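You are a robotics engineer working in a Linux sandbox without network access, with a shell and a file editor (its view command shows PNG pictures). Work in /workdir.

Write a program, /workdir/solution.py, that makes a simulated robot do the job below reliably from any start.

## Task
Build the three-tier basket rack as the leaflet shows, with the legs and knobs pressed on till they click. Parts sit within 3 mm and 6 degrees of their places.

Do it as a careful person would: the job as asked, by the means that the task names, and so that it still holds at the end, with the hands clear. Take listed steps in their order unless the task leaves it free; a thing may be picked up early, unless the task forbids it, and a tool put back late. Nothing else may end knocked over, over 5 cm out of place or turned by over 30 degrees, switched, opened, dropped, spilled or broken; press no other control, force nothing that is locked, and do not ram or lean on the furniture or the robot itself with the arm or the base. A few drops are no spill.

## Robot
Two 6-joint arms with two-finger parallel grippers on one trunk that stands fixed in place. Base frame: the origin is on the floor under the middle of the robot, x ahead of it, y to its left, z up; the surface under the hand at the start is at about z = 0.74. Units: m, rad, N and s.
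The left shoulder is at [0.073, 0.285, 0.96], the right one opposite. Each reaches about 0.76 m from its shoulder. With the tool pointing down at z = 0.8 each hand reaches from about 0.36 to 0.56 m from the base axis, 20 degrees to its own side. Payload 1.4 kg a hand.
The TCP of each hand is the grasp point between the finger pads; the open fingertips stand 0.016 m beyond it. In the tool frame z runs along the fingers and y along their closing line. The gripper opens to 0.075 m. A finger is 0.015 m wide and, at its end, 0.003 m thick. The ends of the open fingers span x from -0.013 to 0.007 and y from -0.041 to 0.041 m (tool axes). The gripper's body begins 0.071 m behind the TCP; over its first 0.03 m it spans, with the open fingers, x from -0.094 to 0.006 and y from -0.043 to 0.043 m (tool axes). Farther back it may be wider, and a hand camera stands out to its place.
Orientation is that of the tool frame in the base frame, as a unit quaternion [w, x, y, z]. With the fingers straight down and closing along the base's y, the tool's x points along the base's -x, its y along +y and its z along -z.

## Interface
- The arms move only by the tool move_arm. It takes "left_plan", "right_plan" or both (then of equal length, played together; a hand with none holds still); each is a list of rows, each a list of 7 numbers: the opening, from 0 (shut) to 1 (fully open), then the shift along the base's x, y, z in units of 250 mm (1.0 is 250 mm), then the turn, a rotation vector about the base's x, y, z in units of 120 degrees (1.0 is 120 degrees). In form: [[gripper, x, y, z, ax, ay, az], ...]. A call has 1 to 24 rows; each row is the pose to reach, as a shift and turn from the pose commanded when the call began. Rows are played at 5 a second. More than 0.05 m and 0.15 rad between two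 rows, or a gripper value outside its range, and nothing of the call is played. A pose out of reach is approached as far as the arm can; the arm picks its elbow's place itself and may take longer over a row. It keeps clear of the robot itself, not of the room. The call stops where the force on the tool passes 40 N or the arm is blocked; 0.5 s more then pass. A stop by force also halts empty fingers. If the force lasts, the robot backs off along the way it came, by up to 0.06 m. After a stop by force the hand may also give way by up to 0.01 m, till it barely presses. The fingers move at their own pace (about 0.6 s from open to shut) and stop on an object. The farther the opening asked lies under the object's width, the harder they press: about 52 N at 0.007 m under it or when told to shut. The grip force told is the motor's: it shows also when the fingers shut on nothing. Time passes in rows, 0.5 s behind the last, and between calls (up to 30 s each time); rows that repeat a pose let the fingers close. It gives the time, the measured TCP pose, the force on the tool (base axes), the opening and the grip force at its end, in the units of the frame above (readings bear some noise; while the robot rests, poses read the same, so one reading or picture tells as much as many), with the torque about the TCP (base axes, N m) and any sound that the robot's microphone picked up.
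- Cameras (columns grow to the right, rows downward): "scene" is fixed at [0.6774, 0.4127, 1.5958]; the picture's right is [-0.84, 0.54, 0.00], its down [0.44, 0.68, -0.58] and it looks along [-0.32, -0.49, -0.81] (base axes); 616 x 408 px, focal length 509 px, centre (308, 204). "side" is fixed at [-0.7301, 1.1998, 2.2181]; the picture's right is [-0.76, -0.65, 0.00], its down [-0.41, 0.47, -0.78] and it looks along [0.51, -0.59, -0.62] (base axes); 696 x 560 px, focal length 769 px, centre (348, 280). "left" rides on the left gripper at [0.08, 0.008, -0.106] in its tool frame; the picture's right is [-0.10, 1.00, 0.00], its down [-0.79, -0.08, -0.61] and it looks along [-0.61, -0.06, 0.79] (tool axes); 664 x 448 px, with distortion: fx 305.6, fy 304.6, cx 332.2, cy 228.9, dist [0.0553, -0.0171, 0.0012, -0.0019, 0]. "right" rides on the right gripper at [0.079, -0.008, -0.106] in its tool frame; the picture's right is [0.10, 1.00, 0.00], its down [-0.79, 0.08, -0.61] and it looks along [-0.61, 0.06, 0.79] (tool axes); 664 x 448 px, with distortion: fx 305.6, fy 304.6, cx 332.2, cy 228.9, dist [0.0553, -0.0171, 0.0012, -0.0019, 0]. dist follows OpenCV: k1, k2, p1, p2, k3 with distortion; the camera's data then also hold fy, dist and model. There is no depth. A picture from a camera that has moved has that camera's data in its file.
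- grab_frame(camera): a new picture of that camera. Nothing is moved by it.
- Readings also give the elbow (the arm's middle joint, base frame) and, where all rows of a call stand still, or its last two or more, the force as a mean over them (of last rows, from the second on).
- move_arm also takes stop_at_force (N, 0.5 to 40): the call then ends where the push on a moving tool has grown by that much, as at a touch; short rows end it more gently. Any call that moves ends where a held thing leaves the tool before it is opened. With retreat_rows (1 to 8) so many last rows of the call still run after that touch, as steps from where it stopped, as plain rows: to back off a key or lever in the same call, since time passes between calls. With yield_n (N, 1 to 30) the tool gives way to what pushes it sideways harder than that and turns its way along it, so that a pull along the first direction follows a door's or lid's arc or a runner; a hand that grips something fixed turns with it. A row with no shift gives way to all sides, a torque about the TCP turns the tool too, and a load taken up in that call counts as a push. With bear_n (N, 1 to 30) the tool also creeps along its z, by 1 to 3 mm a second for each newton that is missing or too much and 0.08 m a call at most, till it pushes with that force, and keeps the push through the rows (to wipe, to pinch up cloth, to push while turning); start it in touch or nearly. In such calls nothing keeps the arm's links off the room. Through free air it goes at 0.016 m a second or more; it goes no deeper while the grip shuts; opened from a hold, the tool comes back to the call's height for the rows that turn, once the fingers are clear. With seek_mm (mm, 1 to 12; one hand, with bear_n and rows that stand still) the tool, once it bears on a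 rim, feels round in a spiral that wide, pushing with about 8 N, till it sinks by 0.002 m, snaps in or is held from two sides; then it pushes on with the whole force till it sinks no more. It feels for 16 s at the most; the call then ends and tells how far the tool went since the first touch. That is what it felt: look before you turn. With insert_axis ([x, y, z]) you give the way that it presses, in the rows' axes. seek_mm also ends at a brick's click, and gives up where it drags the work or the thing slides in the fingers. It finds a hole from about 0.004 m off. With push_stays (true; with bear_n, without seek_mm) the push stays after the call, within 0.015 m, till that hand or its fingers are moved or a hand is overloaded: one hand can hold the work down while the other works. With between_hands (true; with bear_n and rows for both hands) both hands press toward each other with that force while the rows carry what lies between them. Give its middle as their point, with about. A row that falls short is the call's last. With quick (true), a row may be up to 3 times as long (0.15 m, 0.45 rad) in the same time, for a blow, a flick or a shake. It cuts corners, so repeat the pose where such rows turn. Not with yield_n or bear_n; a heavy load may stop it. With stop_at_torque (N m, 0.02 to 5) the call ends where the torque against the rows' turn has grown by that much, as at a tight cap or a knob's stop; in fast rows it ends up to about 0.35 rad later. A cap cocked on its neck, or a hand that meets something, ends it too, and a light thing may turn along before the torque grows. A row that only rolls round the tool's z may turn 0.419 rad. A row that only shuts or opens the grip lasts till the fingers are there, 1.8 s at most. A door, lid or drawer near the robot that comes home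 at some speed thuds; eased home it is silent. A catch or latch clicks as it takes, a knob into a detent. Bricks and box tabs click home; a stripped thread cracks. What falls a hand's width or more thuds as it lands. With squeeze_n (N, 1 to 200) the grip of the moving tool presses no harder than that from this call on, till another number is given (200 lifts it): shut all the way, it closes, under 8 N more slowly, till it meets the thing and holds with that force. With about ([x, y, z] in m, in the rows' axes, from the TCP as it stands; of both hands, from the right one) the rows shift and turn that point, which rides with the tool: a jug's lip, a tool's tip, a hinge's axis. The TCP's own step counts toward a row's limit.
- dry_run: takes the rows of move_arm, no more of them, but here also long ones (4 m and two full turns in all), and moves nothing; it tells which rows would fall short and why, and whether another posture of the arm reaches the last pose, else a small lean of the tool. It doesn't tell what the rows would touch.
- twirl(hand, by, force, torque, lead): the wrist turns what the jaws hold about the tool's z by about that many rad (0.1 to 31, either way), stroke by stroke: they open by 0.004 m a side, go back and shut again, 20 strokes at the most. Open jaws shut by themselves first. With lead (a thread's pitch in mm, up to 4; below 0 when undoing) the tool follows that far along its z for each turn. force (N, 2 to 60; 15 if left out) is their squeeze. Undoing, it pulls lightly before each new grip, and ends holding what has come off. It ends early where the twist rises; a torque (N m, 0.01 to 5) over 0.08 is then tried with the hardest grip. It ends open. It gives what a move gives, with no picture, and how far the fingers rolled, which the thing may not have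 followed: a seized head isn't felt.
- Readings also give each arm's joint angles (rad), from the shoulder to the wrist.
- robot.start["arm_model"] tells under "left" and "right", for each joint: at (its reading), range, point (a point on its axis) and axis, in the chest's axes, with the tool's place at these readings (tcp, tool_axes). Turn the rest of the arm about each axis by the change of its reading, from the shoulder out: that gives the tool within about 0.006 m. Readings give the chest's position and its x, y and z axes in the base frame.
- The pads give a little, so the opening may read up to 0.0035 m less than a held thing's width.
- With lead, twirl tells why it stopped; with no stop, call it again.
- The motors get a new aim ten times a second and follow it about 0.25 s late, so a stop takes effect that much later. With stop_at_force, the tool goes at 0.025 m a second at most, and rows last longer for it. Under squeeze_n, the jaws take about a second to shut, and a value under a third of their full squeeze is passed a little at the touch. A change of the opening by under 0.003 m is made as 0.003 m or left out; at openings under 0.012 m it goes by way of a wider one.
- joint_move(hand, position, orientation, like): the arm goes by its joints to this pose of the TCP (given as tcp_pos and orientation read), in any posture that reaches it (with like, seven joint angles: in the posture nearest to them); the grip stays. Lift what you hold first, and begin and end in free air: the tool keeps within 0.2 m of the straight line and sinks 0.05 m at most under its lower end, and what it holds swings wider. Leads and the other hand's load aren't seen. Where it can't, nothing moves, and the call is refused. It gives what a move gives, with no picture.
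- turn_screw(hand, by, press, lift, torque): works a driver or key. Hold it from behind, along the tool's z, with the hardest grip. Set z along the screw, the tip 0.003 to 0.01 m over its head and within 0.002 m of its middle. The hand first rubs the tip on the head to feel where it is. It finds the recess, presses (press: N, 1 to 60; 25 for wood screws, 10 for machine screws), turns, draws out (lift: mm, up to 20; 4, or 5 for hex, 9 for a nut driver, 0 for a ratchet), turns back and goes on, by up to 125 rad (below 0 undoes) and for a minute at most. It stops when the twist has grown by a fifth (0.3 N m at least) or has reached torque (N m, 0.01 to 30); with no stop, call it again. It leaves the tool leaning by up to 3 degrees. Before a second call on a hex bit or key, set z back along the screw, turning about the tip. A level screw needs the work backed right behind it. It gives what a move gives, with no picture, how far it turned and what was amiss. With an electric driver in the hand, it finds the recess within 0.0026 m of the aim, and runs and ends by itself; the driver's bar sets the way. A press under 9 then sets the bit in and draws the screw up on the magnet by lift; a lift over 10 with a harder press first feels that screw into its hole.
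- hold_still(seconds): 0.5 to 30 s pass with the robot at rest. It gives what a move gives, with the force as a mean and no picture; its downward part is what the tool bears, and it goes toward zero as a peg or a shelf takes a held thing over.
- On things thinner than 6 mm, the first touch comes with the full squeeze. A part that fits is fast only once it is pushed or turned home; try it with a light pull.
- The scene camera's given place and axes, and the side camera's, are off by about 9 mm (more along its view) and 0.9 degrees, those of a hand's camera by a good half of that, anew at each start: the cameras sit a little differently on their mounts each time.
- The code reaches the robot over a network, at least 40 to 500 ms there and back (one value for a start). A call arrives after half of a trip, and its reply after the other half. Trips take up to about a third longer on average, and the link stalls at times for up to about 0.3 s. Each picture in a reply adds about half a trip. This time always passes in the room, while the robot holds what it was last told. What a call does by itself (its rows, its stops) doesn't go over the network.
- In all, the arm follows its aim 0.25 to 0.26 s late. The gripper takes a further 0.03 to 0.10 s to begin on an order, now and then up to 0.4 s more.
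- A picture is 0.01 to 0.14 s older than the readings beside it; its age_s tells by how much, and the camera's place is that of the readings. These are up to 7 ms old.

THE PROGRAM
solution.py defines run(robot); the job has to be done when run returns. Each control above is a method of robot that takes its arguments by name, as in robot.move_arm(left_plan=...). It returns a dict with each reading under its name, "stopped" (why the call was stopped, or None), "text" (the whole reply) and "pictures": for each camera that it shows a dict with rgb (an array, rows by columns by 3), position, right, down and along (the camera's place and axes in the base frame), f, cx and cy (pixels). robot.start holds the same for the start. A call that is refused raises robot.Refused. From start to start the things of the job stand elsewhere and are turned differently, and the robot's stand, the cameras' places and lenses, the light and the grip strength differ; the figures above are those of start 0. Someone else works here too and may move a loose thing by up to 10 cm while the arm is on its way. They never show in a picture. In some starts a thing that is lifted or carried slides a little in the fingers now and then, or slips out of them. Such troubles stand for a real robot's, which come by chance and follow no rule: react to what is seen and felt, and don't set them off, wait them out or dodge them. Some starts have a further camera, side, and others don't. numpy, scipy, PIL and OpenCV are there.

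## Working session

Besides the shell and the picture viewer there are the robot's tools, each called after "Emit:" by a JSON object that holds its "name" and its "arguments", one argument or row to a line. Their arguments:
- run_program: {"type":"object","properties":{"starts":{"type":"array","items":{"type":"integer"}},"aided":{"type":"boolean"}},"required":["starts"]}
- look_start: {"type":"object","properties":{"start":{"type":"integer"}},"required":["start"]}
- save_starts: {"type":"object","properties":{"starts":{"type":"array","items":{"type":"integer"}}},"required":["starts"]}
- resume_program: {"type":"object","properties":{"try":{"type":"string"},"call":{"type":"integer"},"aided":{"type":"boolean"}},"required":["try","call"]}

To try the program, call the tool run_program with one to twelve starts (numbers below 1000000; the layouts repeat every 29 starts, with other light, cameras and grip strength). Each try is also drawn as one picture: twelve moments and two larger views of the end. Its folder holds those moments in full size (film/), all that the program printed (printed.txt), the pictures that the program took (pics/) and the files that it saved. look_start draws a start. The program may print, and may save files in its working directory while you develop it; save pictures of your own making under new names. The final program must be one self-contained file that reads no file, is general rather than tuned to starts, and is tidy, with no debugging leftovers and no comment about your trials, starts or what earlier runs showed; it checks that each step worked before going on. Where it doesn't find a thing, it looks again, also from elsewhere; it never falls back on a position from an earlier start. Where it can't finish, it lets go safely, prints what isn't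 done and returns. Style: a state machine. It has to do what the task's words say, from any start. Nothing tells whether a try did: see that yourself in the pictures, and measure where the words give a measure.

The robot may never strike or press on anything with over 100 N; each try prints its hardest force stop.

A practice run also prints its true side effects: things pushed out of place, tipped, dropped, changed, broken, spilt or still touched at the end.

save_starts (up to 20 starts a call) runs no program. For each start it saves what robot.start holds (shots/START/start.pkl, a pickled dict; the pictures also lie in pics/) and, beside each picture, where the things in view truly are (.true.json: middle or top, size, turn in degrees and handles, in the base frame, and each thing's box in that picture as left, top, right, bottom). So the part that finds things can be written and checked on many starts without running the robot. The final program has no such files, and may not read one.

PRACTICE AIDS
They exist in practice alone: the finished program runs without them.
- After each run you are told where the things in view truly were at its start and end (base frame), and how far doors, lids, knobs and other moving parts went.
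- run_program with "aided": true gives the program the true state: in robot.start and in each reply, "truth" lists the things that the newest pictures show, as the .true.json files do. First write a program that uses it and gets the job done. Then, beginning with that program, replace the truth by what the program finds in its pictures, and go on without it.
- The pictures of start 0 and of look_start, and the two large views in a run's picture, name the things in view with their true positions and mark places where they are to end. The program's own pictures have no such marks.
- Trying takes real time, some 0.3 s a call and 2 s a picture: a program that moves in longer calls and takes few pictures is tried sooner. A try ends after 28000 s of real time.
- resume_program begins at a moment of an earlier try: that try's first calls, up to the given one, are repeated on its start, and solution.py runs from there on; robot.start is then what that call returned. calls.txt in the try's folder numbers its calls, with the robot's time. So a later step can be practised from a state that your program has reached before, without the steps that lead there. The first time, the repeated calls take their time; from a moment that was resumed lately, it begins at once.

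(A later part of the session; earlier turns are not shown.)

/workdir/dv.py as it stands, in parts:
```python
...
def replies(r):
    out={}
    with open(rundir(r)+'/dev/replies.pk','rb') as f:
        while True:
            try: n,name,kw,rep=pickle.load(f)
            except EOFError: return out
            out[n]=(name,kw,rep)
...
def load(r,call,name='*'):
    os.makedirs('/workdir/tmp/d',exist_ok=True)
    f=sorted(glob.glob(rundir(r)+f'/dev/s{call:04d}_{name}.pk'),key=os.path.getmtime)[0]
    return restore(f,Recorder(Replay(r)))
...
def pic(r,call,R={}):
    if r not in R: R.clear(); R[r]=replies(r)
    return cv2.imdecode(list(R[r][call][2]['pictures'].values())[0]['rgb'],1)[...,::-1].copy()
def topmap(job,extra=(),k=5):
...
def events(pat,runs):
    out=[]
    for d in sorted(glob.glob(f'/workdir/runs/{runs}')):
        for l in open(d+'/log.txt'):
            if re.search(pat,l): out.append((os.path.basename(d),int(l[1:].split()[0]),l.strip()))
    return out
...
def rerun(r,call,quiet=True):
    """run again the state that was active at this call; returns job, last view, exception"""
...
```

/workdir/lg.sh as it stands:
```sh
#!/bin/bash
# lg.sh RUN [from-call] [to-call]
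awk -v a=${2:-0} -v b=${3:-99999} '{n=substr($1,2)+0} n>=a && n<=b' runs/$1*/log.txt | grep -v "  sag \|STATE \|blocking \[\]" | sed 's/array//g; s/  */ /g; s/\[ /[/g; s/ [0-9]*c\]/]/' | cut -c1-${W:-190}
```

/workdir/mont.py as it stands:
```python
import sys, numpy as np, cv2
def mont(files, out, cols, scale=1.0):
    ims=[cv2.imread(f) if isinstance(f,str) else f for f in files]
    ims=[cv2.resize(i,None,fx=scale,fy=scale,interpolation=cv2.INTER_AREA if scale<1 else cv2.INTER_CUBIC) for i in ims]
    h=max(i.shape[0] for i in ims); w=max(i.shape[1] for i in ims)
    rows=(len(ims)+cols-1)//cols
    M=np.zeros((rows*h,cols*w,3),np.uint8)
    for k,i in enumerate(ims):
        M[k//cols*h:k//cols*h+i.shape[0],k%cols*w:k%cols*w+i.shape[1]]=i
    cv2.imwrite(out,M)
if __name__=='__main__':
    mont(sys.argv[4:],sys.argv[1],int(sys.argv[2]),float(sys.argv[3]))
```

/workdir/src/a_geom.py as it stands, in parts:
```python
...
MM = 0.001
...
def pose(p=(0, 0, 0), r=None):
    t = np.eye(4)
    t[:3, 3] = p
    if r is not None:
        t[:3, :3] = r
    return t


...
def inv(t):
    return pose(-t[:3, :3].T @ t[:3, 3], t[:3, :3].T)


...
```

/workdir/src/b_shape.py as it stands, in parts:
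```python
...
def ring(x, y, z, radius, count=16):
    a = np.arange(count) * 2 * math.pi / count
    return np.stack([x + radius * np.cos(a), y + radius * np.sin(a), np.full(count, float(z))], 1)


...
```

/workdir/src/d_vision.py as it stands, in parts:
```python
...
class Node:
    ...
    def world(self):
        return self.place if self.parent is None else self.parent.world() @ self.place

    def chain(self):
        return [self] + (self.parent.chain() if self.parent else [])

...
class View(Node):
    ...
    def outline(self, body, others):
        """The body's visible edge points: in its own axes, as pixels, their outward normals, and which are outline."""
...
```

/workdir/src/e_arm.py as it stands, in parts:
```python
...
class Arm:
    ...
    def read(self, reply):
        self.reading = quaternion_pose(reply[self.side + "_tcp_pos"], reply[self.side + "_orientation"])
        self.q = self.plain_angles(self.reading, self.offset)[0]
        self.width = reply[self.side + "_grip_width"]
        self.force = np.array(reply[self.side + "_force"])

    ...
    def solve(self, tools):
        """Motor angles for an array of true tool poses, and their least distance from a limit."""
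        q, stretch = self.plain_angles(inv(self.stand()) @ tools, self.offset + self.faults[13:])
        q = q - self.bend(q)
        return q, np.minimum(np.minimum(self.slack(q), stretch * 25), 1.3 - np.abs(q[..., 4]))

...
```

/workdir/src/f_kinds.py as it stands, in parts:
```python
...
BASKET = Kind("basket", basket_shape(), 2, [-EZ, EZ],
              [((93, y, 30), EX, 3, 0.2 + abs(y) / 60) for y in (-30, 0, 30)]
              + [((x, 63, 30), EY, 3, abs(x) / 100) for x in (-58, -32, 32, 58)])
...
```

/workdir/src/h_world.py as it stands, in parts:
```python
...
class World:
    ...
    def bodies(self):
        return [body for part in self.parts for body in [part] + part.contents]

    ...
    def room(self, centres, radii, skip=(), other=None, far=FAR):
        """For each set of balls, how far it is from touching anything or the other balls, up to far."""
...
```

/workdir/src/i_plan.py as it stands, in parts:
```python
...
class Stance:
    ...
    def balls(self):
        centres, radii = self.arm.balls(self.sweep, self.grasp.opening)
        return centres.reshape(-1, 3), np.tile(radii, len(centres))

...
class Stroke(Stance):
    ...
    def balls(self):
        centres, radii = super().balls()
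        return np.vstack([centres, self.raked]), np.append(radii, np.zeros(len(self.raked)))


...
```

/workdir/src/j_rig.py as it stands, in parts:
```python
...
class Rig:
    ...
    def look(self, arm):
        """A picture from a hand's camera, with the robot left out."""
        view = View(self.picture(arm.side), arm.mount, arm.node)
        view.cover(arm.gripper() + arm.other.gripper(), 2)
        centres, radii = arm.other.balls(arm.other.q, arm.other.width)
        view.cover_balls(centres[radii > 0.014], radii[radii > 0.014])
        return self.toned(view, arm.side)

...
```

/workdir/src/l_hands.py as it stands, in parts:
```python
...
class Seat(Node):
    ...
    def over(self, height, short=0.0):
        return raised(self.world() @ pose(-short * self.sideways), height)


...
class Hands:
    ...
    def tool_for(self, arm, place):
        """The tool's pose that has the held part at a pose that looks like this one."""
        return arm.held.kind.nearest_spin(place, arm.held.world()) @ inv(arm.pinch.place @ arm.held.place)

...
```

View /workdir/tmp/a.png

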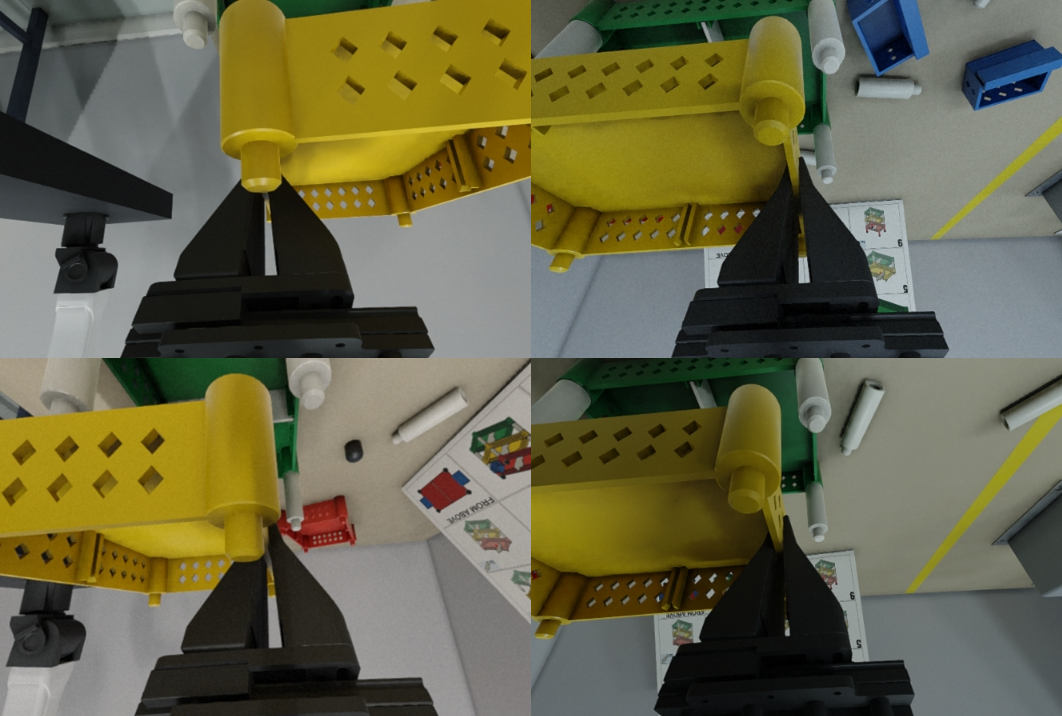

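```bash
cd /workdir && sed -n 140,307p src/d_vision.py && cat > t13.py <<'EOF'
exec(open('dv.py').read())
def peek(self,arm,seat):
    view, centre = self.rig.look(arm), self.tool_for(arm, seat.over(seat.rise))
    others, here = self.world.bodies(), arm.node.place
    below = [part for part in self.world.parts if part.built and seat.parent in part.chain()]
    for rad in (0.04,0.06,0.08,0.10):
      for up in (0,0.03):
        row=[]
        for shift in ring(0,0,up,rad,12):
            tool=pose(shift)@centre
            q, slack = arm.solve(inv(arm.trim) @ tool)
            if slack > 0.05 and self.world.room(*arm.balls(q, arm.width, arm.load())) > 6 * MM:
                arm.node.place=tool
                n=[len(view.outline(part, others)[0]) for part in below]
                row.append(f"{sum(n):4d}/{n[[p.kind for p in below].index(BASKET)]:<4d}")
            else: row.append('    -    ')
        print(rad,up,' '.join(row))
    raise SystemExit
Hands.peek=peek
for r in ['023_start17','023_start3']:
    c=events(r'peek',r)[0][1]; t=time.time()
    rerun(r,c); print(time.time()-t)
EOF
python3 t13.py
```

```text
                         & (np.abs(small[0] - local[0]) < 8 * limit)).astype(np.float32)
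                weight = cv2.GaussianBlur(bench, (0, 0), 6) + 0.02
                local = [cv2.GaussianBlur(c * bench, (0, 0), 6) / weight for c in small[:2]]
            self.maps["channels"] = [light, blue, red] + [cv2.resize(c, (self.width, self.height)) for c in local]
        return self.maps["channels"]

    def likeness(self, colour):
        """For each pixel, from -1 to 1, how much it looks like that colour; 0 where it is covered."""
        if colour not in self.maps:
            light, blue, red, local_light, local_blue = self.channels()
            tests = COLOURS[colour](light, blue, red, light - local_light, blue - local_blue)
            like = np.clip(np.minimum.reduce(tests), -1, 1)
            if colour in HOLED:
                _, labels, stats, _ = cv2.connectedComponentsWithStats((like < 0.3).astype(np.uint8), connectivity=4)
                like[(stats[:, 4] < 150)[labels]] = 1
            self.maps[colour] = like
        return self.maps[colour] * self.open

    def edge_field(self):
        """For each pixel, the way that an edge nearby runs: its strength times cosine and sine of twice its angle."""
        gx, gy = (cv2.Sobel(cv2.GaussianBlur(self.rgb, (0, 0), 0.7), cv2.CV_32F, *order) / 8 for order in ((1, 0), (0, 1)))
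        field = np.dstack([(gx * gx - gy * gy).sum(2), 2 * (gx * gy).sum(2)])
        return cv2.GaussianBlur(field * (self.open / (np.linalg.norm(field, axis=2) + 50))[..., None], (0, 0), 1.2)

    def scan(self, bodies, others, node, nudges, spread):
        """Move the node that the bodies ride on by the likely nudge that lays most of their edges on the picture's."""
        outlines = [self.outline(body, others) for body in bodies]
        points = np.vstack([apply(inv(node.world()) @ body.world(), o[0]) for body, o in zip(bodies, outlines)])
        every = len(points) // 400 + 1
        points, (nx, ny) = points[::every], np.vstack([o[2] for o in outlines])[::every].T
        if len(points):
            places = poses(node.place[:3, 3] + nudges[:, :3], Rotation.from_rotvec(nudges[:, 3:]).as_matrix() @ node.place[:3, :3])
            cameras = inv(self.world()) @ node.world() @ inv(node.place) @ places
            field, ways, scores = self.edge_field(), np.stack([nx * nx - ny * ny, 2 * nx * ny], 1), []
            for chunk in np.array_split(cameras, len(cameras) // 1000 + 1):
                pixels = self.project(points @ np.swapaxes(chunk[:, :3, :3], 1, 2) + chunk[:, None, :3, 3])
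                scores.append((sample(field, pixels) * ways).sum(2).mean(1))
            node.place = places[(np.concatenate(scores) - 0.02 * np.log1p(((nudges / spread) ** 2).sum(1))).argmax()]

    def may_hide(self, body, behind):
        a, b = (apply(x.world(), x.shape.middle) - self.world()[:3, 3] for x in (body, behind))
        halves = [math.asin(min(x.shape.radius / math.sqrt(v @ v), 1)) for x, v in ((body, a), (behind, b))]
        return a @ b > math.cos(sum(halves)) * math.sqrt((a @ a) * (b @ b))

    def unhidden(self, body, points, others):
        """Which points, given in a body's axes, none of the others hides."""
        eye, ok = apply(inv(body.world()), self.world()[:3, 3]), np.ones(len(points), bool)
        for other in others:
            if other is not body and self.may_hide(other, body):
                into = inv(other.world()) @ body.world()
                ok &= other.shape.hit(apply(into, eye), (points - eye) @ into[:3, :3].T) > 1
        return ok

    def outline(self, body, others):
        """The body's visible edge points: in its own axes, as pixels, their outward normals, and which are outline."""
        relative = inv(self.world()) @ body.world()
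        eye = inv(relative)[:3, 3]
        points, tangents = body.shape.in_sight(eye)
        ok = self.shown(apply(relative, points))[1]
        points, tangents = points[ok], tangents[ok]
        rays = points - eye
        aside = unit(cross(rays, tangents)) * (1.5 / self.focus[0] * np.linalg.norm(rays, axis=1))[:, None]
        free, free_back = np.isinf(body.shape.hit(eye, rays + aside)), np.isinf(body.shape.hit(eye, rays - aside))
        aside[free_back] *= -1
        ok = self.unhidden(body, np.vstack([points - 1.5 * aside, points + 1.5 * aside]), others).reshape(2, -1).all(0)
        points, tangents, aside = points[ok], tangents[ok], aside[ok]
        pixels = self.project(apply(relative, points))
        normals = unit(self.project(apply(relative, points + 1e-4 * tangents)) - pixels)[:, ::-1] * [-1, 1]
        normals *= np.sign((normals * (self.project(apply(relative, points + aside)) - pixels)).sum(1))[:, None]
        return points, pixels, normals, (free ^ free_back)[ok]

    def colour_edges(self, colour, pixels, normals, reach):
        """Along each normal: how far out the colour ends, and a weight."""
        steps = np.arange(-reach - 4.0, reach + 4.1)
        line = pixels[:, None] + normals[:, None] * steps[:, None]
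        inside = (line > 0).all(-1) & (line < [self.width - 1, self.height - 1]).all(-1)
        total = np.cumsum(sample(self.likeness(colour), line) * inside, 1)
        score = np.minimum(total[:, 4:-4] - total[:, :-8], total[:, 4:-4] - total[:, 8:]) / 4
        steps = steps[4:-4] + 0.5
        best = (score - 0.3 * np.abs(steps) / reach).argmax(1)
        return steps[best], 1.0 * (score[np.arange(len(best)), best] > 0.3)

    def sharp_edges(self, pixels, normals, reach):
        """Along each normal: how far out the strongest nearby edge lies, and a weight."""
        steps = np.arange(-reach - 1, reach + 1.1, 0.5)
        line = pixels[:, None] + normals[:, None] * steps[:, None]
        along = (normals[:, ::-1] * [-1, 1])[:, None]
        colours = sum(sample(self.rgb, line + k * along) for k in (-1, 0, 1)) / 3
        slope, steps = np.linalg.norm(colours[:, 2:] - colours[:, :-2], axis=2), steps[1:-1]
        peak = (slope[:, 1:-1] >= slope[:, 2:]) & (slope[:, 1:-1] > slope[:, :-2])
        best = (slope[:, 1:-1] * peak * np.exp(-0.5 * (steps[1:-1] / reach) ** 2)).argmax(1)
        rows = np.arange(len(best))
        before, top, after = (slope[rows, best + k] for k in range(3))
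        shift = np.clip(0.25 * (before - after) / np.minimum(before - 2 * top + after, -1e-6), -0.5, 0.5)
        return steps[best + 1] + shift, np.clip(top / 30, 0, 1) * (peak[rows, best] & (top > 8))


class Match:
    """A body's edges in one view, and where the picture has them."""

    def __init__(self, view, body, others, coarse):
        self.view, self.body, self.coarse = view, body, coarse
        self.points, _, self.normals, self.outer = view.outline(body, others)
        if coarse:
            self.points, self.normals, self.outer = (a[self.outer] for a in (self.points, self.normals, self.outer))
        self.found = self.weights = None

    def in_camera(self):
        return apply(inv(self.view.world()) @ self.body.world(), self.points)

    def search(self, reach):
        pixels = self.view.project(self.in_camera())
        if self.coarse:
            offsets, weights = self.view.colour_edges(self.body.colour, pixels, self.normals, reach)
        else:
            offsets, weights = self.view.sharp_edges(pixels, self.normals, reach)
        self.found, self.weights = pixels + self.normals * offsets[:, None], weights * np.where(self.outer, 1, 0.5)

    def errors(self):
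        return ((self.found - self.view.project(self.in_camera())) * self.normals).sum(1)

    def slopes(self, free):
        """How each edge point moves along its normal with a nudge of each free node."""
        seen, world = self.in_camera(), apply(self.body.world(), self.points)
        pull = np.c_[self.normals, -(self.normals * seen[:, :2]).sum(1) / seen[:, 2]]
        pull = (pull * (self.view.focus[0] / seen[:, 2:])) @ self.view.world()[:3, :3].T
        slopes = np.zeros((len(seen), len(free), 6))
        for k, node in enumerate(free):
            sign = (node in self.body.chain()) - (node in self.view.chain())
            if sign:
                axes = node.parent.world()[:3, :3] if node.parent else np.eye(3)
                slopes[:, k] = sign * np.c_[pull @ axes, cross(world - node.world()[:3, 3], pull) @ axes]
        return slopes.reshape(len(seen), -1)


class Fit:
    """Moves the free nodes ({node: six standard deviations}) till the bodies' edges lie on the pictures' edges."""

    def __init__(self, views, free, bodies, others=(), reach=8):
        self.free, self.priors = list(free), [node.place for node in free]
        self.stiffness = 1 / np.concatenate([np.asarray(free[node], float) for node in free]) ** 2
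        self.information = np.diag(self.stiffness)
        stages = [(r, r) for r in (30, 20, 12, 7, 4) if r <= reach] + [(2.5, 2), (1.5, 1.5)]
        for stage in stages:
            self.matches = [Match(view, body, list(bodies) + list(others), stage[0] > 3)
                            for view in views for body in bodies]
            self.matches = [m for m in self.matches if len(m.points)]
            for r in stage:
                for match in self.matches:
                    match.search(r)
                for share in (0.8, 0.6, 0.5) if r > 3 else (0.5, 0.4, 0.3):
                    self.step(r * share, 1 / max(r / 2, 1) ** 2)

    def step(self, scale, trust):
        self.information = np.diag(self.stiffness)
        push = -self.stiffness * np.concatenate([gap(n.place, p) for n, p in zip(self.free, self.priors)])
        for match in self.matches:
            errors, slopes = match.errors(), match.slopes(self.free)
            weights = trust * match.weights / (1 + (errors / scale) ** 2) ** 2
            self.information += slopes.T @ (slopes * weights[:, None])
            push += slopes.T @ (weights * errors)
        for node, d in zip(self.free, np.linalg.solve(self.information, push).reshape(-1, 6)):
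            node.place = nudge(node.place, d)

    def spread(self, node):
        """The covariance of a free node's pose."""
        k = 6 * self.free.index(node)
        return np.linalg.inv(self.information)[k:k + 6, k:k + 6]
0.04 0   46/44     86/26     62/1       1/0      28/0      25/14     13/13     14/14      7/7       0/0       6/6      61/29  
0.04 0.03   44/32     34/14     10/4       0/0       6/6      56/17     16/16     17/17      4/4       0/0       2/2      19/19  
0.06 0  269/114   296/93    102/4       1/0      20/5      24/11     10/10     11/11     16/16      0/0      19/19    213/91  
0.06 0.03  236/102    78/64     69/5       2/2      47/11     14/14     13/13     17/17     26/26      0/0      24/24    189/67  
0.08 0  401/128   511/153   158/3      25/25     22/5      14/10      8/8      10/10     38/38      0/0     178/61    321/96  
0.08 0.03  379/118   335/132   140/10      2/2      23/7      11/11     10/10     26/26     33/6      39/37    147/16    292/66  
0.1 0  450/156   609/158   330/41      0/0      30/16      8/7       4/4       8/8      22/16     26/26    257/31    335/112 
0.1 0.03  439/145   562/144   227/14      9/8      22/5       8/8       6/6      14/14     19/0       0/0     235/13       -    
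1.2786815166473389
0.04 0     -         -      143/54    151/43    536/154   603/190   463/173   487/165   329/139      -         -         -    
0.04 0.03     -         -      169/60    217/50    405/168   476/181   481/178   385/157   260/125      -         -         -    
0.06 0     -         -      134/55    184/67    626/155   667/221   491/190   454/171   361/134      -         -         -    
0.06 0.03     -         -      253/64    206/48    659/187   511/197   489/189   374/147   350/123      -         -         -    
0.08 0     -         -      228/119   178/89    726/213   730/237   487/189   383/157   348/120      -         -         -    
0.08 0.03     -         -         -      162/50    666/181   579/205   475/169   355/128   357/92       -         -         -    
0.1 0     -         -      213/159   109/88    742/221   706/221   519/193   368/144   342/97       -         -         -    
0.1 0.03     -         -         -      182/86    707/192   657/202   455/174   344/119      -         -         -         -    
0.8475449085235596
```

```bash
cd /workdir && W=170 ./lg.sh 023_start17 285 345 | grep -v "peek\|rack shown\|refound"; cat > t13.py <<'EOF'
exec(open('dv.py').read())
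job,st=load('023_start17',290,'decide')
a=topmap(job,[(0.56,0.5,0)],5)
b=pic('023_start17',295)[...,::-1]
R=replies('023_start17')
print([(n,R[n][0]) for n in range(288,297)])
sc=pic('023_start17',290)[...,::-1]
H=max(a.shape[0],sc.shape[0])
cv2.imwrite('tmp/a.png',np.hstack([cv2.copyMakeBorder(x,0,H-x.shape[0],0,0,0) for x in (a,sc)]))
EOF
sed -i '/^b=pic/d' t13.py; python3 t13.py
```

```text
[287 692s] held basket shown 0.48 score 0.87 edges 0.79 [0. 0.05 -0.05 0.03 -0. -0.01]
[287 692s] PRINT the green basket isn't where it was
[290 698s] aside basket 15.617807045796216
[290 698s] PLAN yellow basket l c0.0 at[292. 337. 1070.] tilt13 -> spot l c0.4 at[504. 427. 770.] tilt36 grasp [36. 62. 30.] [-0.59 -0. -0.8 ]
[292 704s] held basket shown 0.47 score 0.89 edges 0.88 [-0.01 -0.08 -0.43 0.16 -0.19 0.03]
[294 708s] laid [7.5 3.5 10.57 0.81 -1.63 -0.13]
[295 711s] PRINT something lies under the basket
[295 711s] PLAN yellow basket l c0.0 at[508. 429. 782.] tilt37 -> SEAT l c0.4 at[406. 4. 871.] tilt36 grasp [35. 62. 29.] [-0.59 -0. -0.81]
[298 719s] held basket shown 0.48 score 0.86 edges 0.77 [0.02 0.04 0.45 -0.19 0.23 -0.02]
[301 724s] held basket shown 0.48 score 0.86 edges 0.78 [0.01 0.03 -0.04 0.03 -0. -0.01]
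[302 727s] PRINT the green basket isn't where it was
[305 733s] PLAN yellow basket l c0.0 at[291. 337. 1070.] tilt13 -> SEAT l c0.4 at[406. 4. 871.] tilt37 grasp [36. 62. 30.] [-0.6 0. -0.8]
[308 740s] held basket shown 0.48 score 0.87 edges 0.78 [0.01 -0.04 0.03 -0.02 0.02 0.01]
[311 745s] held basket shown 0.48 score 0.87 edges 0.79 [0.01 0.04 -0.06 0.03 -0.01 -0. ]
[311 745s] PRINT the green basket isn't where it was
[314 751s] aside basket 24.374906862759318
[314 751s] PLAN yellow basket l c0.0 at[291. 337. 1070.] tilt13 -> spot l c1.3 at[507. 429. 770.] tilt37 grasp [36. 62. 30.] [-0.6 -0. -0.8]
[316 757s] held basket shown 0.47 score 0.89 edges 0.86 [-0.04 -0.03 -0.38 0.1 -0.15 -0.03]
[318 761s] laid [8.17 3.91 11. 0.73 -1.74 -0.11]
[319 764s] PRINT something lies under the basket
[319 764s] PLAN yellow basket l c0.0 at[513. 433. 785.] tilt38 -> SEAT l c0.4 at[406. 4. 871.] tilt36 grasp [35. 62. 29.] [-0.59 -0. -0.81]
[322 771s] held basket shown 0.48 score 0.86 edges 0.78 [0.05 0.03 0.35 -0.12 0.21 0. ]
[325 776s] held basket shown 0.48 score 0.87 edges 0.79 [0.01 0.03 -0.04 0.02 -0. 0.01]
[325 776s] PRINT the green basket isn't where it was
[328 782s] PLAN yellow basket l c0.0 at[290. 337. 1073.] tilt13 -> SEAT l c0.4 at[406. 4. 871.] tilt37 grasp [36. 62. 30.] [-0.6 -0. -0.8]
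[331 790s] held basket shown 0.48 score 0.87 edges 0.79 [0. -0.05 0.02 -0.01 0.01 0.01]
[334 794s] held basket shown 0.48 score 0.87 edges 0.79 [0.02 0.05 -0.05 0.02 0. 0. ]
[334 794s] PRINT the green basket isn't where it was
[337 801s] aside basket 24.130260619027105
[337 801s] PLAN yellow basket l c0.0 at[289. 335. 1072.] tilt13 -> spot l c1.0 at[525. 404. 770.] tilt37 grasp [36. 62. 30.] [-0.6 -0. -0.8]
[339 807s] held basket shown 0.48 score 0.85 edges 0.89 [-0.02 -0.11 -0.41 0.14 -0.18 0.03]
[341 811s] laid [8.04 3.25 10.55 0.92 -1.72 -0.15]
[342 814s] PRINT something lies under the basket
[342 814s] PLAN yellow basket l c0.0 at[531. 406. 784.] tilt38 -> SEAT l c0.4 at[406. 4. 871.] tilt36 grasp [35. 62. 29.] [-0.59 -0. -0.8 ]
[345 822s] held basket shown 0.48 score 0.87 edges 0.79 [0.02 0.08 0.44 -0.18 0.23 -0.04]
[(288, 'move_arm'), (289, 'move_arm'), (290, 'grab_frame'), (291, 'move_arm'), (292, 'grab_frame'), (293, 'move_arm'), (294, 'move_arm'), (295, 'move_arm'), (296, 'move_arm')]
```

View /workdir/tmp/a.png

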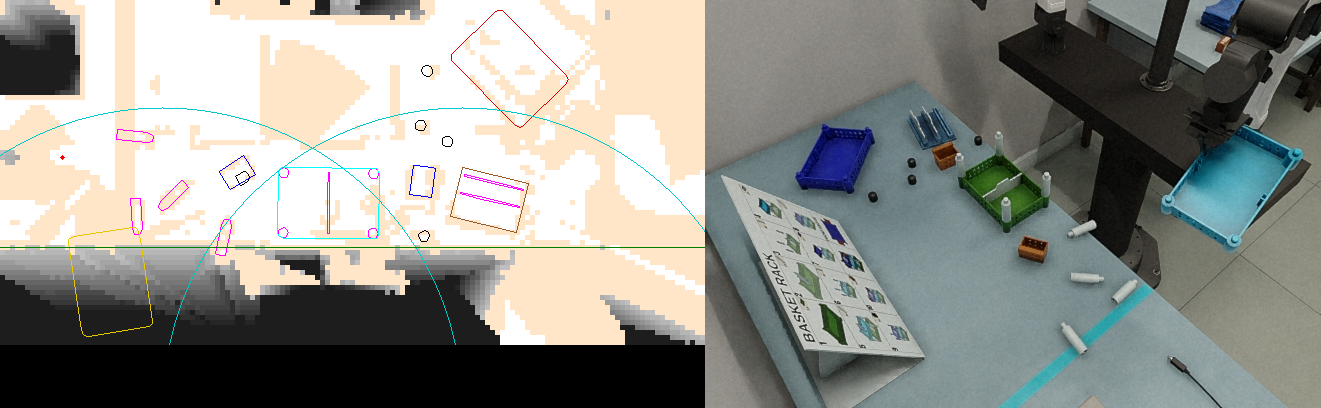

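```bash
cd /workdir && for s in $(seq 0 28); do grep -h "RAKE" tmp/sim_${s}_0.txt | sed "s/.*RAKE/$s/" | cut -c1-120; done; W=150 ./lg.sh 023_start23 | grep -E "RAKE|raked" | head -40
```

```text
1 leg [643. 234.] l c3.7 at[640. 234. 759.] tilt26 roll-35 pull60 beyond3
8 cup [ 681. -131.] r c3.7 at[ 720. -121.  773.] tilt41 roll95 pull60 beyond50
8 basket [ 731. -460.] r c3.9 at[ 670. -446.  783.] tilt26 roll94 pull60 beyond57
8 leg [695.  13.] r c4.4 at[674.   3. 757.] tilt47 roll66 pull60 beyond13
8 leg [649.  -9.] r c4.0 at[632. -18. 757.] tilt29 roll84 pull60 beyond13
10 cup [669. 107.] l c3.5 at[701.  97. 772.] tilt35 roll-95 pull60 beyond42
11 leg [695.  16.] r c4.1 at[705.  21. 755.] tilt53 roll-96 pull60 beyond22
11 leg [665.   1.] r c3.7 at[683.  10. 757.] tilt44 roll98 pull60 beyond30
11 leg [625. -19.] r c3.4 at[645.  -9. 758.] tilt32 roll-95 pull60 beyond29
13 cup [ 672. -111.] r c3.3 at[ 670. -112.  774.] tilt26 roll96 pull60 beyond5
14 cup [619. -12.] l c3.7 at[659. -34. 773.] tilt41 roll92 pull60 beyond55
16 cup [660. -21.] r c3.7 at[697.  -4. 772.] tilt44 roll100 pull60 beyond51
17 leg [656. 357.] l c4.1 at[663. 357. 758.] tilt23 roll85 pull35 beyond13
17 leg [626. 354.] l c3.1 at[648. 356. 758.] tilt20 roll-86 pull60 beyond26
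18 leg [677. -29.] r c3.8 at[695. -22. 757.] tilt44 roll98 pull60 beyond29
18 leg [640. -45.] r c3.4 at[659. -37. 758.] tilt32 roll98 pull60 beyond27
18 leg [677.  43.] l c3.9 at[712.  28. 755.] tilt50 roll90 pull60 beyond49
18 leg [607. -60.] r c4.0 at[622. -53. 758.] tilt20 roll-94 pull35 beyond22
20 leg [652. -22.] r c3.6 at[678. -10. 757.] tilt38 roll99 pull60 beyond37
20 leg [683.  60.] l c3.7 at[699.  53. 757.] tilt41 roll98 pull60 beyond26
20 leg [652.  71.] l c3.4 at[670.  64. 758.] tilt32 roll97 pull60 beyond26
20 leg [615.  86.] r c3.9 at[641. 104. 756.] tilt47 roll99 pull60 beyond42
23 leg [624.  73.] r c3.8 at[650.  90. 756.] tilt47 roll99 pull60 beyond42
23 leg [585.  47.] r c3.4 at[612.  65. 758.] tilt32 roll98 pull60 beyond40
23 knob [ 739. -161.] r c3.9 at[ 760. -157.  756.] tilt50 roll-96 pull60 beyond33
23 knob [ 694. -170.] r c3.5 at[ 716. -166.  758.] tilt35 roll-95 pull60 beyond31
23 leg [719.  84.] l c4.2 at[698.  90. 757.] tilt38 roll95 pull60 beyond13
23 leg [742. -64.] r c4.3 at[743. -64. 755.] tilt53 roll-96 pull60 beyond12
23 leg [704. -78.] r c3.8 at[721. -71. 757.] tilt44 roll-95 pull60 beyond28
23 leg [674. -88.] r c3.5 at[691. -82. 758.] tilt35 roll98 pull60 beyond26
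23 leg [ 639. -100.] r c3.2 at[658. -93. 758.] tilt26 roll-95 pull60 beyond26
24 leg [720. 425.] l c3.7 at[737. 428. 756.] tilt44 roll-85 pull60 beyond27
24 leg [682. 417.] l c3.4 at[702. 421. 758.] tilt32 roll-95 pull60 beyond27
24 leg [706.  74.] l c4.2 at[686.  80. 758.] tilt38 roll68 pull60 beyond13
25 leg [670.  89.] l c3.6 at[694.  80. 757.] tilt41 roll96 pull60 beyond35
28 cup [ 648. -122.] r c3.2 at[ 644. -124.  774.] tilt23 roll94 pull60 beyond1
[111 246s] PLAN RAKE leg [638. 67.] l c3.3 at[656. 60. 758.] tilt29 roll95 pull60 beyond26
[117 262s] raked [7.33 -1.43 9.27 -0.64 -1.49 0.01] [5. -2.8 -0.4]
[130 296s] PLAN RAKE knob [742. -160.] r c3.9 at[758. -156. 756.] tilt50 roll-96 pull60 beyond28
[138 317s] raked [6.77 1.01 12.68 0.71 -2.38 -0.13] [7.3 2.1 -2.9]
[150 343s] PLAN RAKE leg [729. 72.] l c4.3 at[708. 79. 757.] tilt41 roll96 pull60 beyond13
[157 363s] raked [-0.77 0.05 -1.24 0.13 0.07 0.04] [6.8 -2.4 -2.5]
[169 390s] PLAN RAKE leg [724. 79.] l c5.0 at[703. 86. 757.] tilt47 roll66 pull35 beyond13
[192 444s] PLAN RAKE leg [604. 79.] l c3.1 at[624. 71. 758.] tilt20 roll95 pull60 beyond26
[198 462s] raked [4.77 -0.87 6.24 -0.56 -1.41 -0.11] [6. -3.1 -1.9]
[210 490s] PLAN RAKE leg [725. 79.] l c4.6 at[705. 86. 757.] tilt38 roll96 pull60 beyond13
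[216 505s] raked [0.18 -0.23 -0.19 0.05 0.01 0.03] [5.8 -2.3 -2.4]
[229 534s] PLAN RAKE leg [721. 89.] l c4.6 at[700. 95. 757.] tilt38 roll96 pull60 beyond13
[235 552s] raked [-0.73 -0.46 0.4 0.11 -0.12 -0.16] [5.4 -2.3 -1.5]
[245 573s] PLAN RAKE leg [719. 91.] l c4.5 at[698. 97. 758.] tilt35 roll95 pull60 beyond14
[251 588s] raked [0.36 -0.13 0.72 0.03 -0.09 -0.07] [5.6 -2.3 -2. ]
[263 614s] PLAN RAKE leg [716. 91.] l c4.3 at[740. 84. 756.] tilt50 roll96 pull60 beyond36
[268 627s] raked [5.94 -3.04 13.53 -0.78 -2.35 -0.12] [6.8 -1.6 -2.3]
[278 650s] PLAN RAKE leg [707. 95.] l c4.3 at[685. 102. 759.] tilt41 roll-34 pull60 beyond14
[283 663s] raked [3.16 5.31 -1.35 0.03 -1.09 0.88] [-1.4 0.7 -1.7]
[295 689s] PLAN RAKE leg [708. 101.] l c4.1 at[737. 92. 756.] tilt47 roll96 pull60 beyond40
[302 708s] raked [5.06 -3.21 9.37 -0.48 -1.62 -0.2 ] [5.9 -1.8 -2.2]
[313 728s] PLAN RAKE leg [674. 111.] l c4.5 at[688. 107. 757.] tilt38 roll95 pull35 beyond24
[319 746s] raked [4.28 -2.07 5.72 -0.69 -1.43 -0.05] [9.8 -4.5 -2.7]
[330 770s] PLAN RAKE leg [653. 129.] r c5.2 at[645. 123. 755.] tilt53 roll99 pull35 beyond1
[367 860s] PLAN RAKE leg [654. 130.] r c5.1 at[635. 116. 755.] tilt50 roll-86 pull35 beyond13
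[393 923s] PLAN RAKE leg [651. 133.] r c5.9 at[642. 127. 755.] tilt59 roll-66 pull35 beyond1
[418 984s] PLAN RAKE leg [653. 131.] r c6.2 at[644. 125. 754.] tilt56 roll89 pull35 beyond1
```

```bash
cd /workdir && cat src/e_arm.py | sed -n 1,209p; cat sv.py
```

```text
# ---------------------------------------------------------------- the arms

OPEN = 0.075
# What parts the true tool from the motors' readings: six joint offsets, the sag of two wrist joints, the shift and
# lean of the arm's foot, and the shift of the TCP. These are the values expected before anything has been seen.
FAULT_MEAN = np.array([0, 6, 0, 0, 0, 0, 10, 4.5, 0, 0, 0, 0, -14, 0, 0, 0]) * 1e-3
FAULT_SPREAD = np.array([5, 7, 5, 40, 22, 30, 3, 2, 8, 4, 3, 4, 5, 1, 0.5, 1]) * 1e-3
JOINT_PLAY = np.array([2.2, 0.8, 0.8, 1.2, 1.0, 0.8]) * 1e-3
STIFFNESS = np.array([80.0, 80.0, 80.0, 10.0, 10.0, 10.0])
FRICTION = np.array([4, 14, 9, 11, 7, 6]) * 1e-3
SAG = np.array([0, 4, -3, 5.5, 0, 0]) * 1e-3


def hand_balls():
    """Balls (x, y, z, radius, side) that fill the gripper; those with a side ride on that finger."""
    balls = []
    for z, step in ((13.2, 3.5), (9, 4.5), (4, 6), (-2, 7), (-10, 8), (-20, 10), (-32, 13), (-46, 17), (-60, 22)):
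        back, front, inner, outer = (np.interp(z, FINGER[:, 0], FINGER[:, k]) for k in range(1, 5))
        radius = max((outer - inner) / 2, 1.6) + max(0.0, -z - 15) * 0.06
        for x in np.linspace(back + radius * 0.7, front - radius * 0.7, round((front - back - radius) / step) + 1):
            balls += [(x, side * (inner + radius), z, radius, side) for side in (-1, 1)]
    balls += [(x, y, -84, 23, 0) for x in (-80, -56, -32, -8) for y in (-29, 0, 29)]
    balls += [(-44, 0, z, 42, 0) for z in (-110, -140, -175)]
    balls += [(-80, 0, -112, 25, 0), (82, 0, -110, 28, 0), (50, 0, -116, 16, 0), (28, 0, -118, 16, 0), (6, 0, -120, 16, 0)]
    return np.array(balls) * [MM, MM, MM, MM, 1]


HAND = hand_balls()
LINK_RADII = np.array([52, 52, 52, 48, 48, 48, 50, 60, 54, 54]) * MM
NO_LOAD = np.zeros((0, 3))


def gripper_balls(tools, opening):
    """Centres of the gripper's balls for an array of tool poses."""
    centres = HAND[:, :3] + np.multiply.outer(np.multiply.outer(opening, HAND[:, 4]) / 2, EY)
    return centres @ np.swapaxes(tools[..., :3, :3], -1, -2) + tools[..., None, :3, 3]


class Arm:
    """One arm. Its angles are azimuth, three pitches, swing and roll: R = Rz Ry Ry Ry Rx Rz."""

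    def __init__(self, side, start):
        self.side = side
        model, real = start["arm_model"][side], [0, 1, 3, 4, 5, 6]
        chest = np.array(start["chest position"])
        point, axis = np.array(model["point"])[real] + chest, unit(np.array(model["axis"], float)[real])
        tool = pose(np.array(model["tcp"]) + chest, Rotation.from_matrix(np.array(model["tool_axes"]).T).as_matrix())
        hub = point[5] + axis[5] * ((point[4] - point[5]) @ axis[5])
        self.foot = np.append(point[0, :2], point[1, 2])
        self.lengths = np.linalg.norm(np.diff([self.foot, point[1], point[2], point[3], hub], axis=0), axis=1)
        self.offset = tool[:3, :3].T @ (tool[:3, 3] - hub)
        self.faults = FAULT_MEAN.copy()
        at = self.plain_angles(tool, self.offset)[0]
        signs = np.sign((self.jacobian(at)[3:].T * axis).sum(1))
        spans = np.array(model["range"])[real] - np.array(model["at"])[real][:, None]
        self.limits = np.sort(at[:, None] + signs[:, None] * spans, axis=1)
        self.read(start)
        self.aim = self.q.copy()
        self.opening = self.width
        self.trim, self.sag = np.eye(4), SAG
        self.adrift = False
        self.node = Node(self.tool(self.q))
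        self.pinch = Node(np.eye(4), self.node)
        self.mount = self.held = self.grasp = self.other = None
        out = np.sign(self.foot[1])
        self.parking = self.solve(pose((0.29, out * 0.34, 1.07), turns(out * 0.17, 2) @ turns(2.95, 1)))[0]

    def read(self, reply):
        self.reading = quaternion_pose(reply[self.side + "_tcp_pos"], reply[self.side + "_orientation"])
        self.q = self.plain_angles(self.reading, self.offset)[0]
        self.width = reply[self.side + "_grip_width"]
        self.force = np.array(reply[self.side + "_force"])

    def plain_frames(self, q, offset):
        """Shoulder, elbow, wrist and hub points, the wrist's axes and the tool's pose, for an array of angles."""
        out = np.stack([np.cos(q[..., 0]), np.sin(q[..., 0]), np.zeros_like(q[..., 0])], -1)
        points = [self.foot + self.lengths[0] * out]
        pitches = np.cumsum(q[..., 1:4], -1)
        for k in range(3):
            pitch = pitches[..., k, None]
            points.append(points[-1] + self.lengths[k + 1] * (np.sin(pitch) * out + np.cos(pitch) * EZ))
        wrist = turns(q[..., 0], 2) @ turns(pitches[..., 2], 1)
        axes = wrist @ turns(q[..., 4], 0) @ turns(q[..., 5], 2)
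        return points, wrist, poses(points[-1] + axes @ offset, axes)

    def plain_angles(self, tools, offset):
        """Angles for an array of tool poses, and how far the elbow could still stretch."""
        hub = tools[..., :3, 3] - tools[..., :3, :3] @ offset - self.foot
        azimuth = np.arctan2(hub[..., 1], hub[..., 0])
        m = turns(-azimuth, 2) @ tools[..., :3, :3]
        pitch = np.arctan2(m[..., 0, 2], m[..., 2, 2]) % (2 * math.pi)
        near, upper, fore, link = self.lengths
        x = np.hypot(hub[..., 0], hub[..., 1]) - near - link * np.sin(pitch)
        z = hub[..., 2] - link * np.cos(pitch)
        elbow = np.arccos(np.clip((x * x + z * z - upper ** 2 - fore ** 2) / (2 * upper * fore), -1, 1))
        shoulder = np.arctan2(x, z) - np.arctan2(fore * np.sin(elbow), upper + fore * np.cos(elbow))
        return np.stack([azimuth, shoulder, elbow, pitch - shoulder - elbow, -np.arcsin(np.clip(m[..., 1, 2], -1, 1)),
                         np.arctan2(m[..., 1, 0], m[..., 1, 1])], -1), upper + fore - np.hypot(x, z)

    def commanded(self, q):
        return self.plain_frames(q, self.offset)[2]

    def bend(self, q):
        """How far the links stand from what the motors read."""
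        pitch = q[..., 1:4].sum(-1)
        bend = np.zeros(q.shape) + self.faults[:6]
        bend[..., 3] += self.faults[6] * np.sin(pitch)
        bend[..., 4] += self.faults[7] * np.sin(q[..., 4]) * np.cos(pitch)
        return bend

    def stand(self):
        lean = rot(np.append(self.faults[11:13], 0))
        return pose(self.foot + self.faults[8:11] - lean @ self.foot, lean)

    def tool(self, q):
        """Where the tool truly is at these motor angles."""
        return self.stand() @ self.plain_frames(q + self.bend(q), self.offset + self.faults[13:])[2]

    def solve(self, tools):
        """Motor angles for an array of true tool poses, and their least distance from a limit."""
        q, stretch = self.plain_angles(inv(self.stand()) @ tools, self.offset + self.faults[13:])
        q = q - self.bend(q)
        return q, np.minimum(np.minimum(self.slack(q), stretch * 25), 1.3 - np.abs(q[..., 4]))

    def jacobian(self, q, point=None):
        points, wrist, tool = self.plain_frames(q, self.offset)
        axes = np.stack([np.zeros_like(points[0]) + EZ] + [wrist[..., 1]] * 3 + [wrist[..., 0], tool[..., :3, 2]], -2)
        origins = np.stack([np.zeros_like(points[0]) + self.foot] + points + points[-1:], -2)
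        levers = (tool[..., :3, 3] if point is None else point)[..., None, :] - origins
        return np.swapaxes(np.concatenate([cross(axes, levers), axes], -1), -1, -2)

    def pushing(self, q, point, force):
        """How far beyond these angles the motors must aim for the arm to push with a force at a point."""
        return force @ self.jacobian(q, point)[..., :3, :] / STIFFNESS

    def friction(self, q):
        """How far beyond a joint its motor must aim before it moves; the shoulder's grows with the reach."""
        reach = np.linalg.norm((self.plain_frames(q, self.offset)[0][3] - self.foot)[:2])
        return FRICTION + [0, 0.03 * (reach - 0.33), 0, 0, 0, 0]

    def slack(self, q):
        return np.minimum(q - self.limits[:, 0], self.limits[:, 1] - q).min(-1)

    def balls(self, q, opening, load=NO_LOAD):
        """Centres and radii of the balls that fill the arm and its load (points in tool axes) for an array of angles."""
        (shoulder, elbow, wrist, hub), axes, tool = self.plain_frames(q + self.bend(q), self.offset + self.faults[13:])
        links = [hub - 0.05 * axes[..., 0], wrist - 0.025 * axes[..., 0]]
        links += [wrist + (elbow - wrist) * f for f in (0, 0.2, 0.4, 0.6, 0.8, 1)]
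        links += [elbow + (shoulder - elbow) * f for f in (0.25, 0.5)]
        carried = load @ np.swapaxes(tool[..., :3, :3], -1, -2) + tool[..., None, :3, 3]
        centres = np.concatenate([gripper_balls(tool, opening), np.stack(links, -2), carried], -2)
        return apply(self.stand(), centres), np.concatenate([HAND[:, 3], LINK_RADII, np.zeros(len(load))])

    def load(self):
        return apply(self.pinch.place @ self.held.place, self.held.kind.skin) if self.held else NO_LOAD

    def update(self):
        self.node.place = self.trim @ self.tool(self.q)

    def angles(self, tool):
        """Motor angles for a tool pose near the place that the camera last looked at."""
        return self.solve(inv(self.trim) @ tool)[0]

    def fingers(self):
        return [Body(FINGERS[side], "black", pose(side * self.width / 2 * EY), self.node) for side in (-1, 1)]

    def gripper(self):
        return self.fingers() + [Body(PALM, "black", np.eye(4), self.node)]


def calibrate(arms, sightings):
    """Fit the arms' faults to sightings (arm, angles, thing, its pose in the tool's axes, covariance there) of things
    that stand still on the bench. Returns the things' poses."""
    things = list(dict.fromkeys(s[2] for s in sightings))
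    size = len(FAULT_MEAN)
    x = np.concatenate([arm.faults for arm in arms] + [np.zeros(3 * len(things))])
    roots = []
    for arm, q, thing, seen, covariance in sightings:
        world = arm.tool(q) @ seen
        k = size * len(arms) + 3 * things.index(thing)
        x[k:k + 3] = world[0, 3], world[1, 3], yaw_of(world)
        turn = np.kron(np.eye(2), arm.tool(q)[:3, :3])
        play = arm.jacobian(q, world[:3, 3]) * JOINT_PLAY
        floor = np.diag([0.3 * MM] * 3 + [0.1 * DEG] * 3) ** 2
        roots.append(np.linalg.inv(np.linalg.cholesky(3 * turn @ covariance @ turn.T + play @ play.T + floor)))

    def errors(x):
        for k, arm in enumerate(arms):
            arm.faults = x[size * k:size * (k + 1)]
        flats = x[size * len(arms):].reshape(-1, 3)
        places = {thing: flat_pose(f[0], f[1], TABLE, f[2]) for thing, f in zip(things, flats)}
        misses = [gap(arm.tool(q) @ seen, places[thing]) for arm, q, thing, seen, _ in sightings]
        for miss in misses:
            miss[5] = wrap(miss[5], math.pi)
        misses = [root @ miss for root, miss in zip(roots, misses)]
        return np.concatenate(misses + [(arm.faults - FAULT_MEAN) / FAULT_SPREAD for arm in arms]), places

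    slopes = None
    for k, scale in enumerate((1e3, 30, 15, 8, 5, 4, 4)):
        e = errors(x)[0]
        if k in (0, 2):
            slopes = np.array([(errors(x + 1e-6 * d)[0] - e) / 1e-6 for d in np.eye(len(x))]).T
        weights = np.ones(len(e))
        n = 6 * len(sightings)
        weights[:n] = np.repeat(1 / (1 + (e[:n].reshape(-1, 6) ** 2).sum(1) / scale ** 2), 6)
        x = x - np.linalg.solve(slopes.T @ (slopes * weights[:, None]), slopes.T @ (weights * e))
    return errors(x)[1]
exec(open('dv.py').read())
import json
def surveyed(S):
    for run in ('022','021','020','019'):
        d=f'/workdir/runs/{run}_start{S}'
        if os.path.isdir(d):
            fs=sorted(glob.glob(d+'/dev/s*_take.pk'))
            if fs:
                n=os.path.basename(fs[0])[:5]; f=d+f'/dev/{n}_decide.pk'
            else: f=sorted(glob.glob(d+'/dev/s*_decide.pk'))[-1]
            return f
class NoRobot:
    start={}
def world_of(S): return restore(surveyed(S),NoRobot())[0]
def truth(S):
    out=[]
    for f in glob.glob(f'/workdir/shots/{S}/pics/*.true.json'):
        for t in json.load(open(f))['things']:
            if not any(t['name']==o['name'] and np.allclose(t['centre'],o['centre'],atol=2e-3) for o in out): out.append(t)
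    return out
NAMES={'rack basket':'basket','basket divider':'divider','cutlery cup':'cup','rack leg':'leg','rack knob':'knob'}
def true_world(S):
    """surveyed world with legs put right by truth and false parts dropped"""
    job=world_of(S); W=job.world; T=truth(S)
    W.parts=[p for p in W.parts if p.trust()>=SURE or p.kind is HOLDER or (p.kind is KNOB and p.middle()[1]<0.3) or (p.kind is LEG and p.middle()[0]<0.76 and p.middle()[1]<0.5)]
    legs=[t for t in T if t['name']=='rack leg']
    if len(legs)==8:
        W.parts=[p for p in W.parts if p.kind is not LEG]
        for t in legs:
            rest=LEG.rests[0]; y0=math.atan2(rest[1,2],rest[0,2])
            W.parts.append(Part(LEG,'white',flat_pose(*t['centre'][:2],TABLE,t['yaw']*DEG-y0)@rest))
    knobs=sorted((p for p in W.parts if p.kind is KNOB),key=lambda p:-p.trust())
    W.parts=[p for p in W.parts if p not in knobs[4:]]
    for p in W.parts: p.credits=1.0
    return job
```

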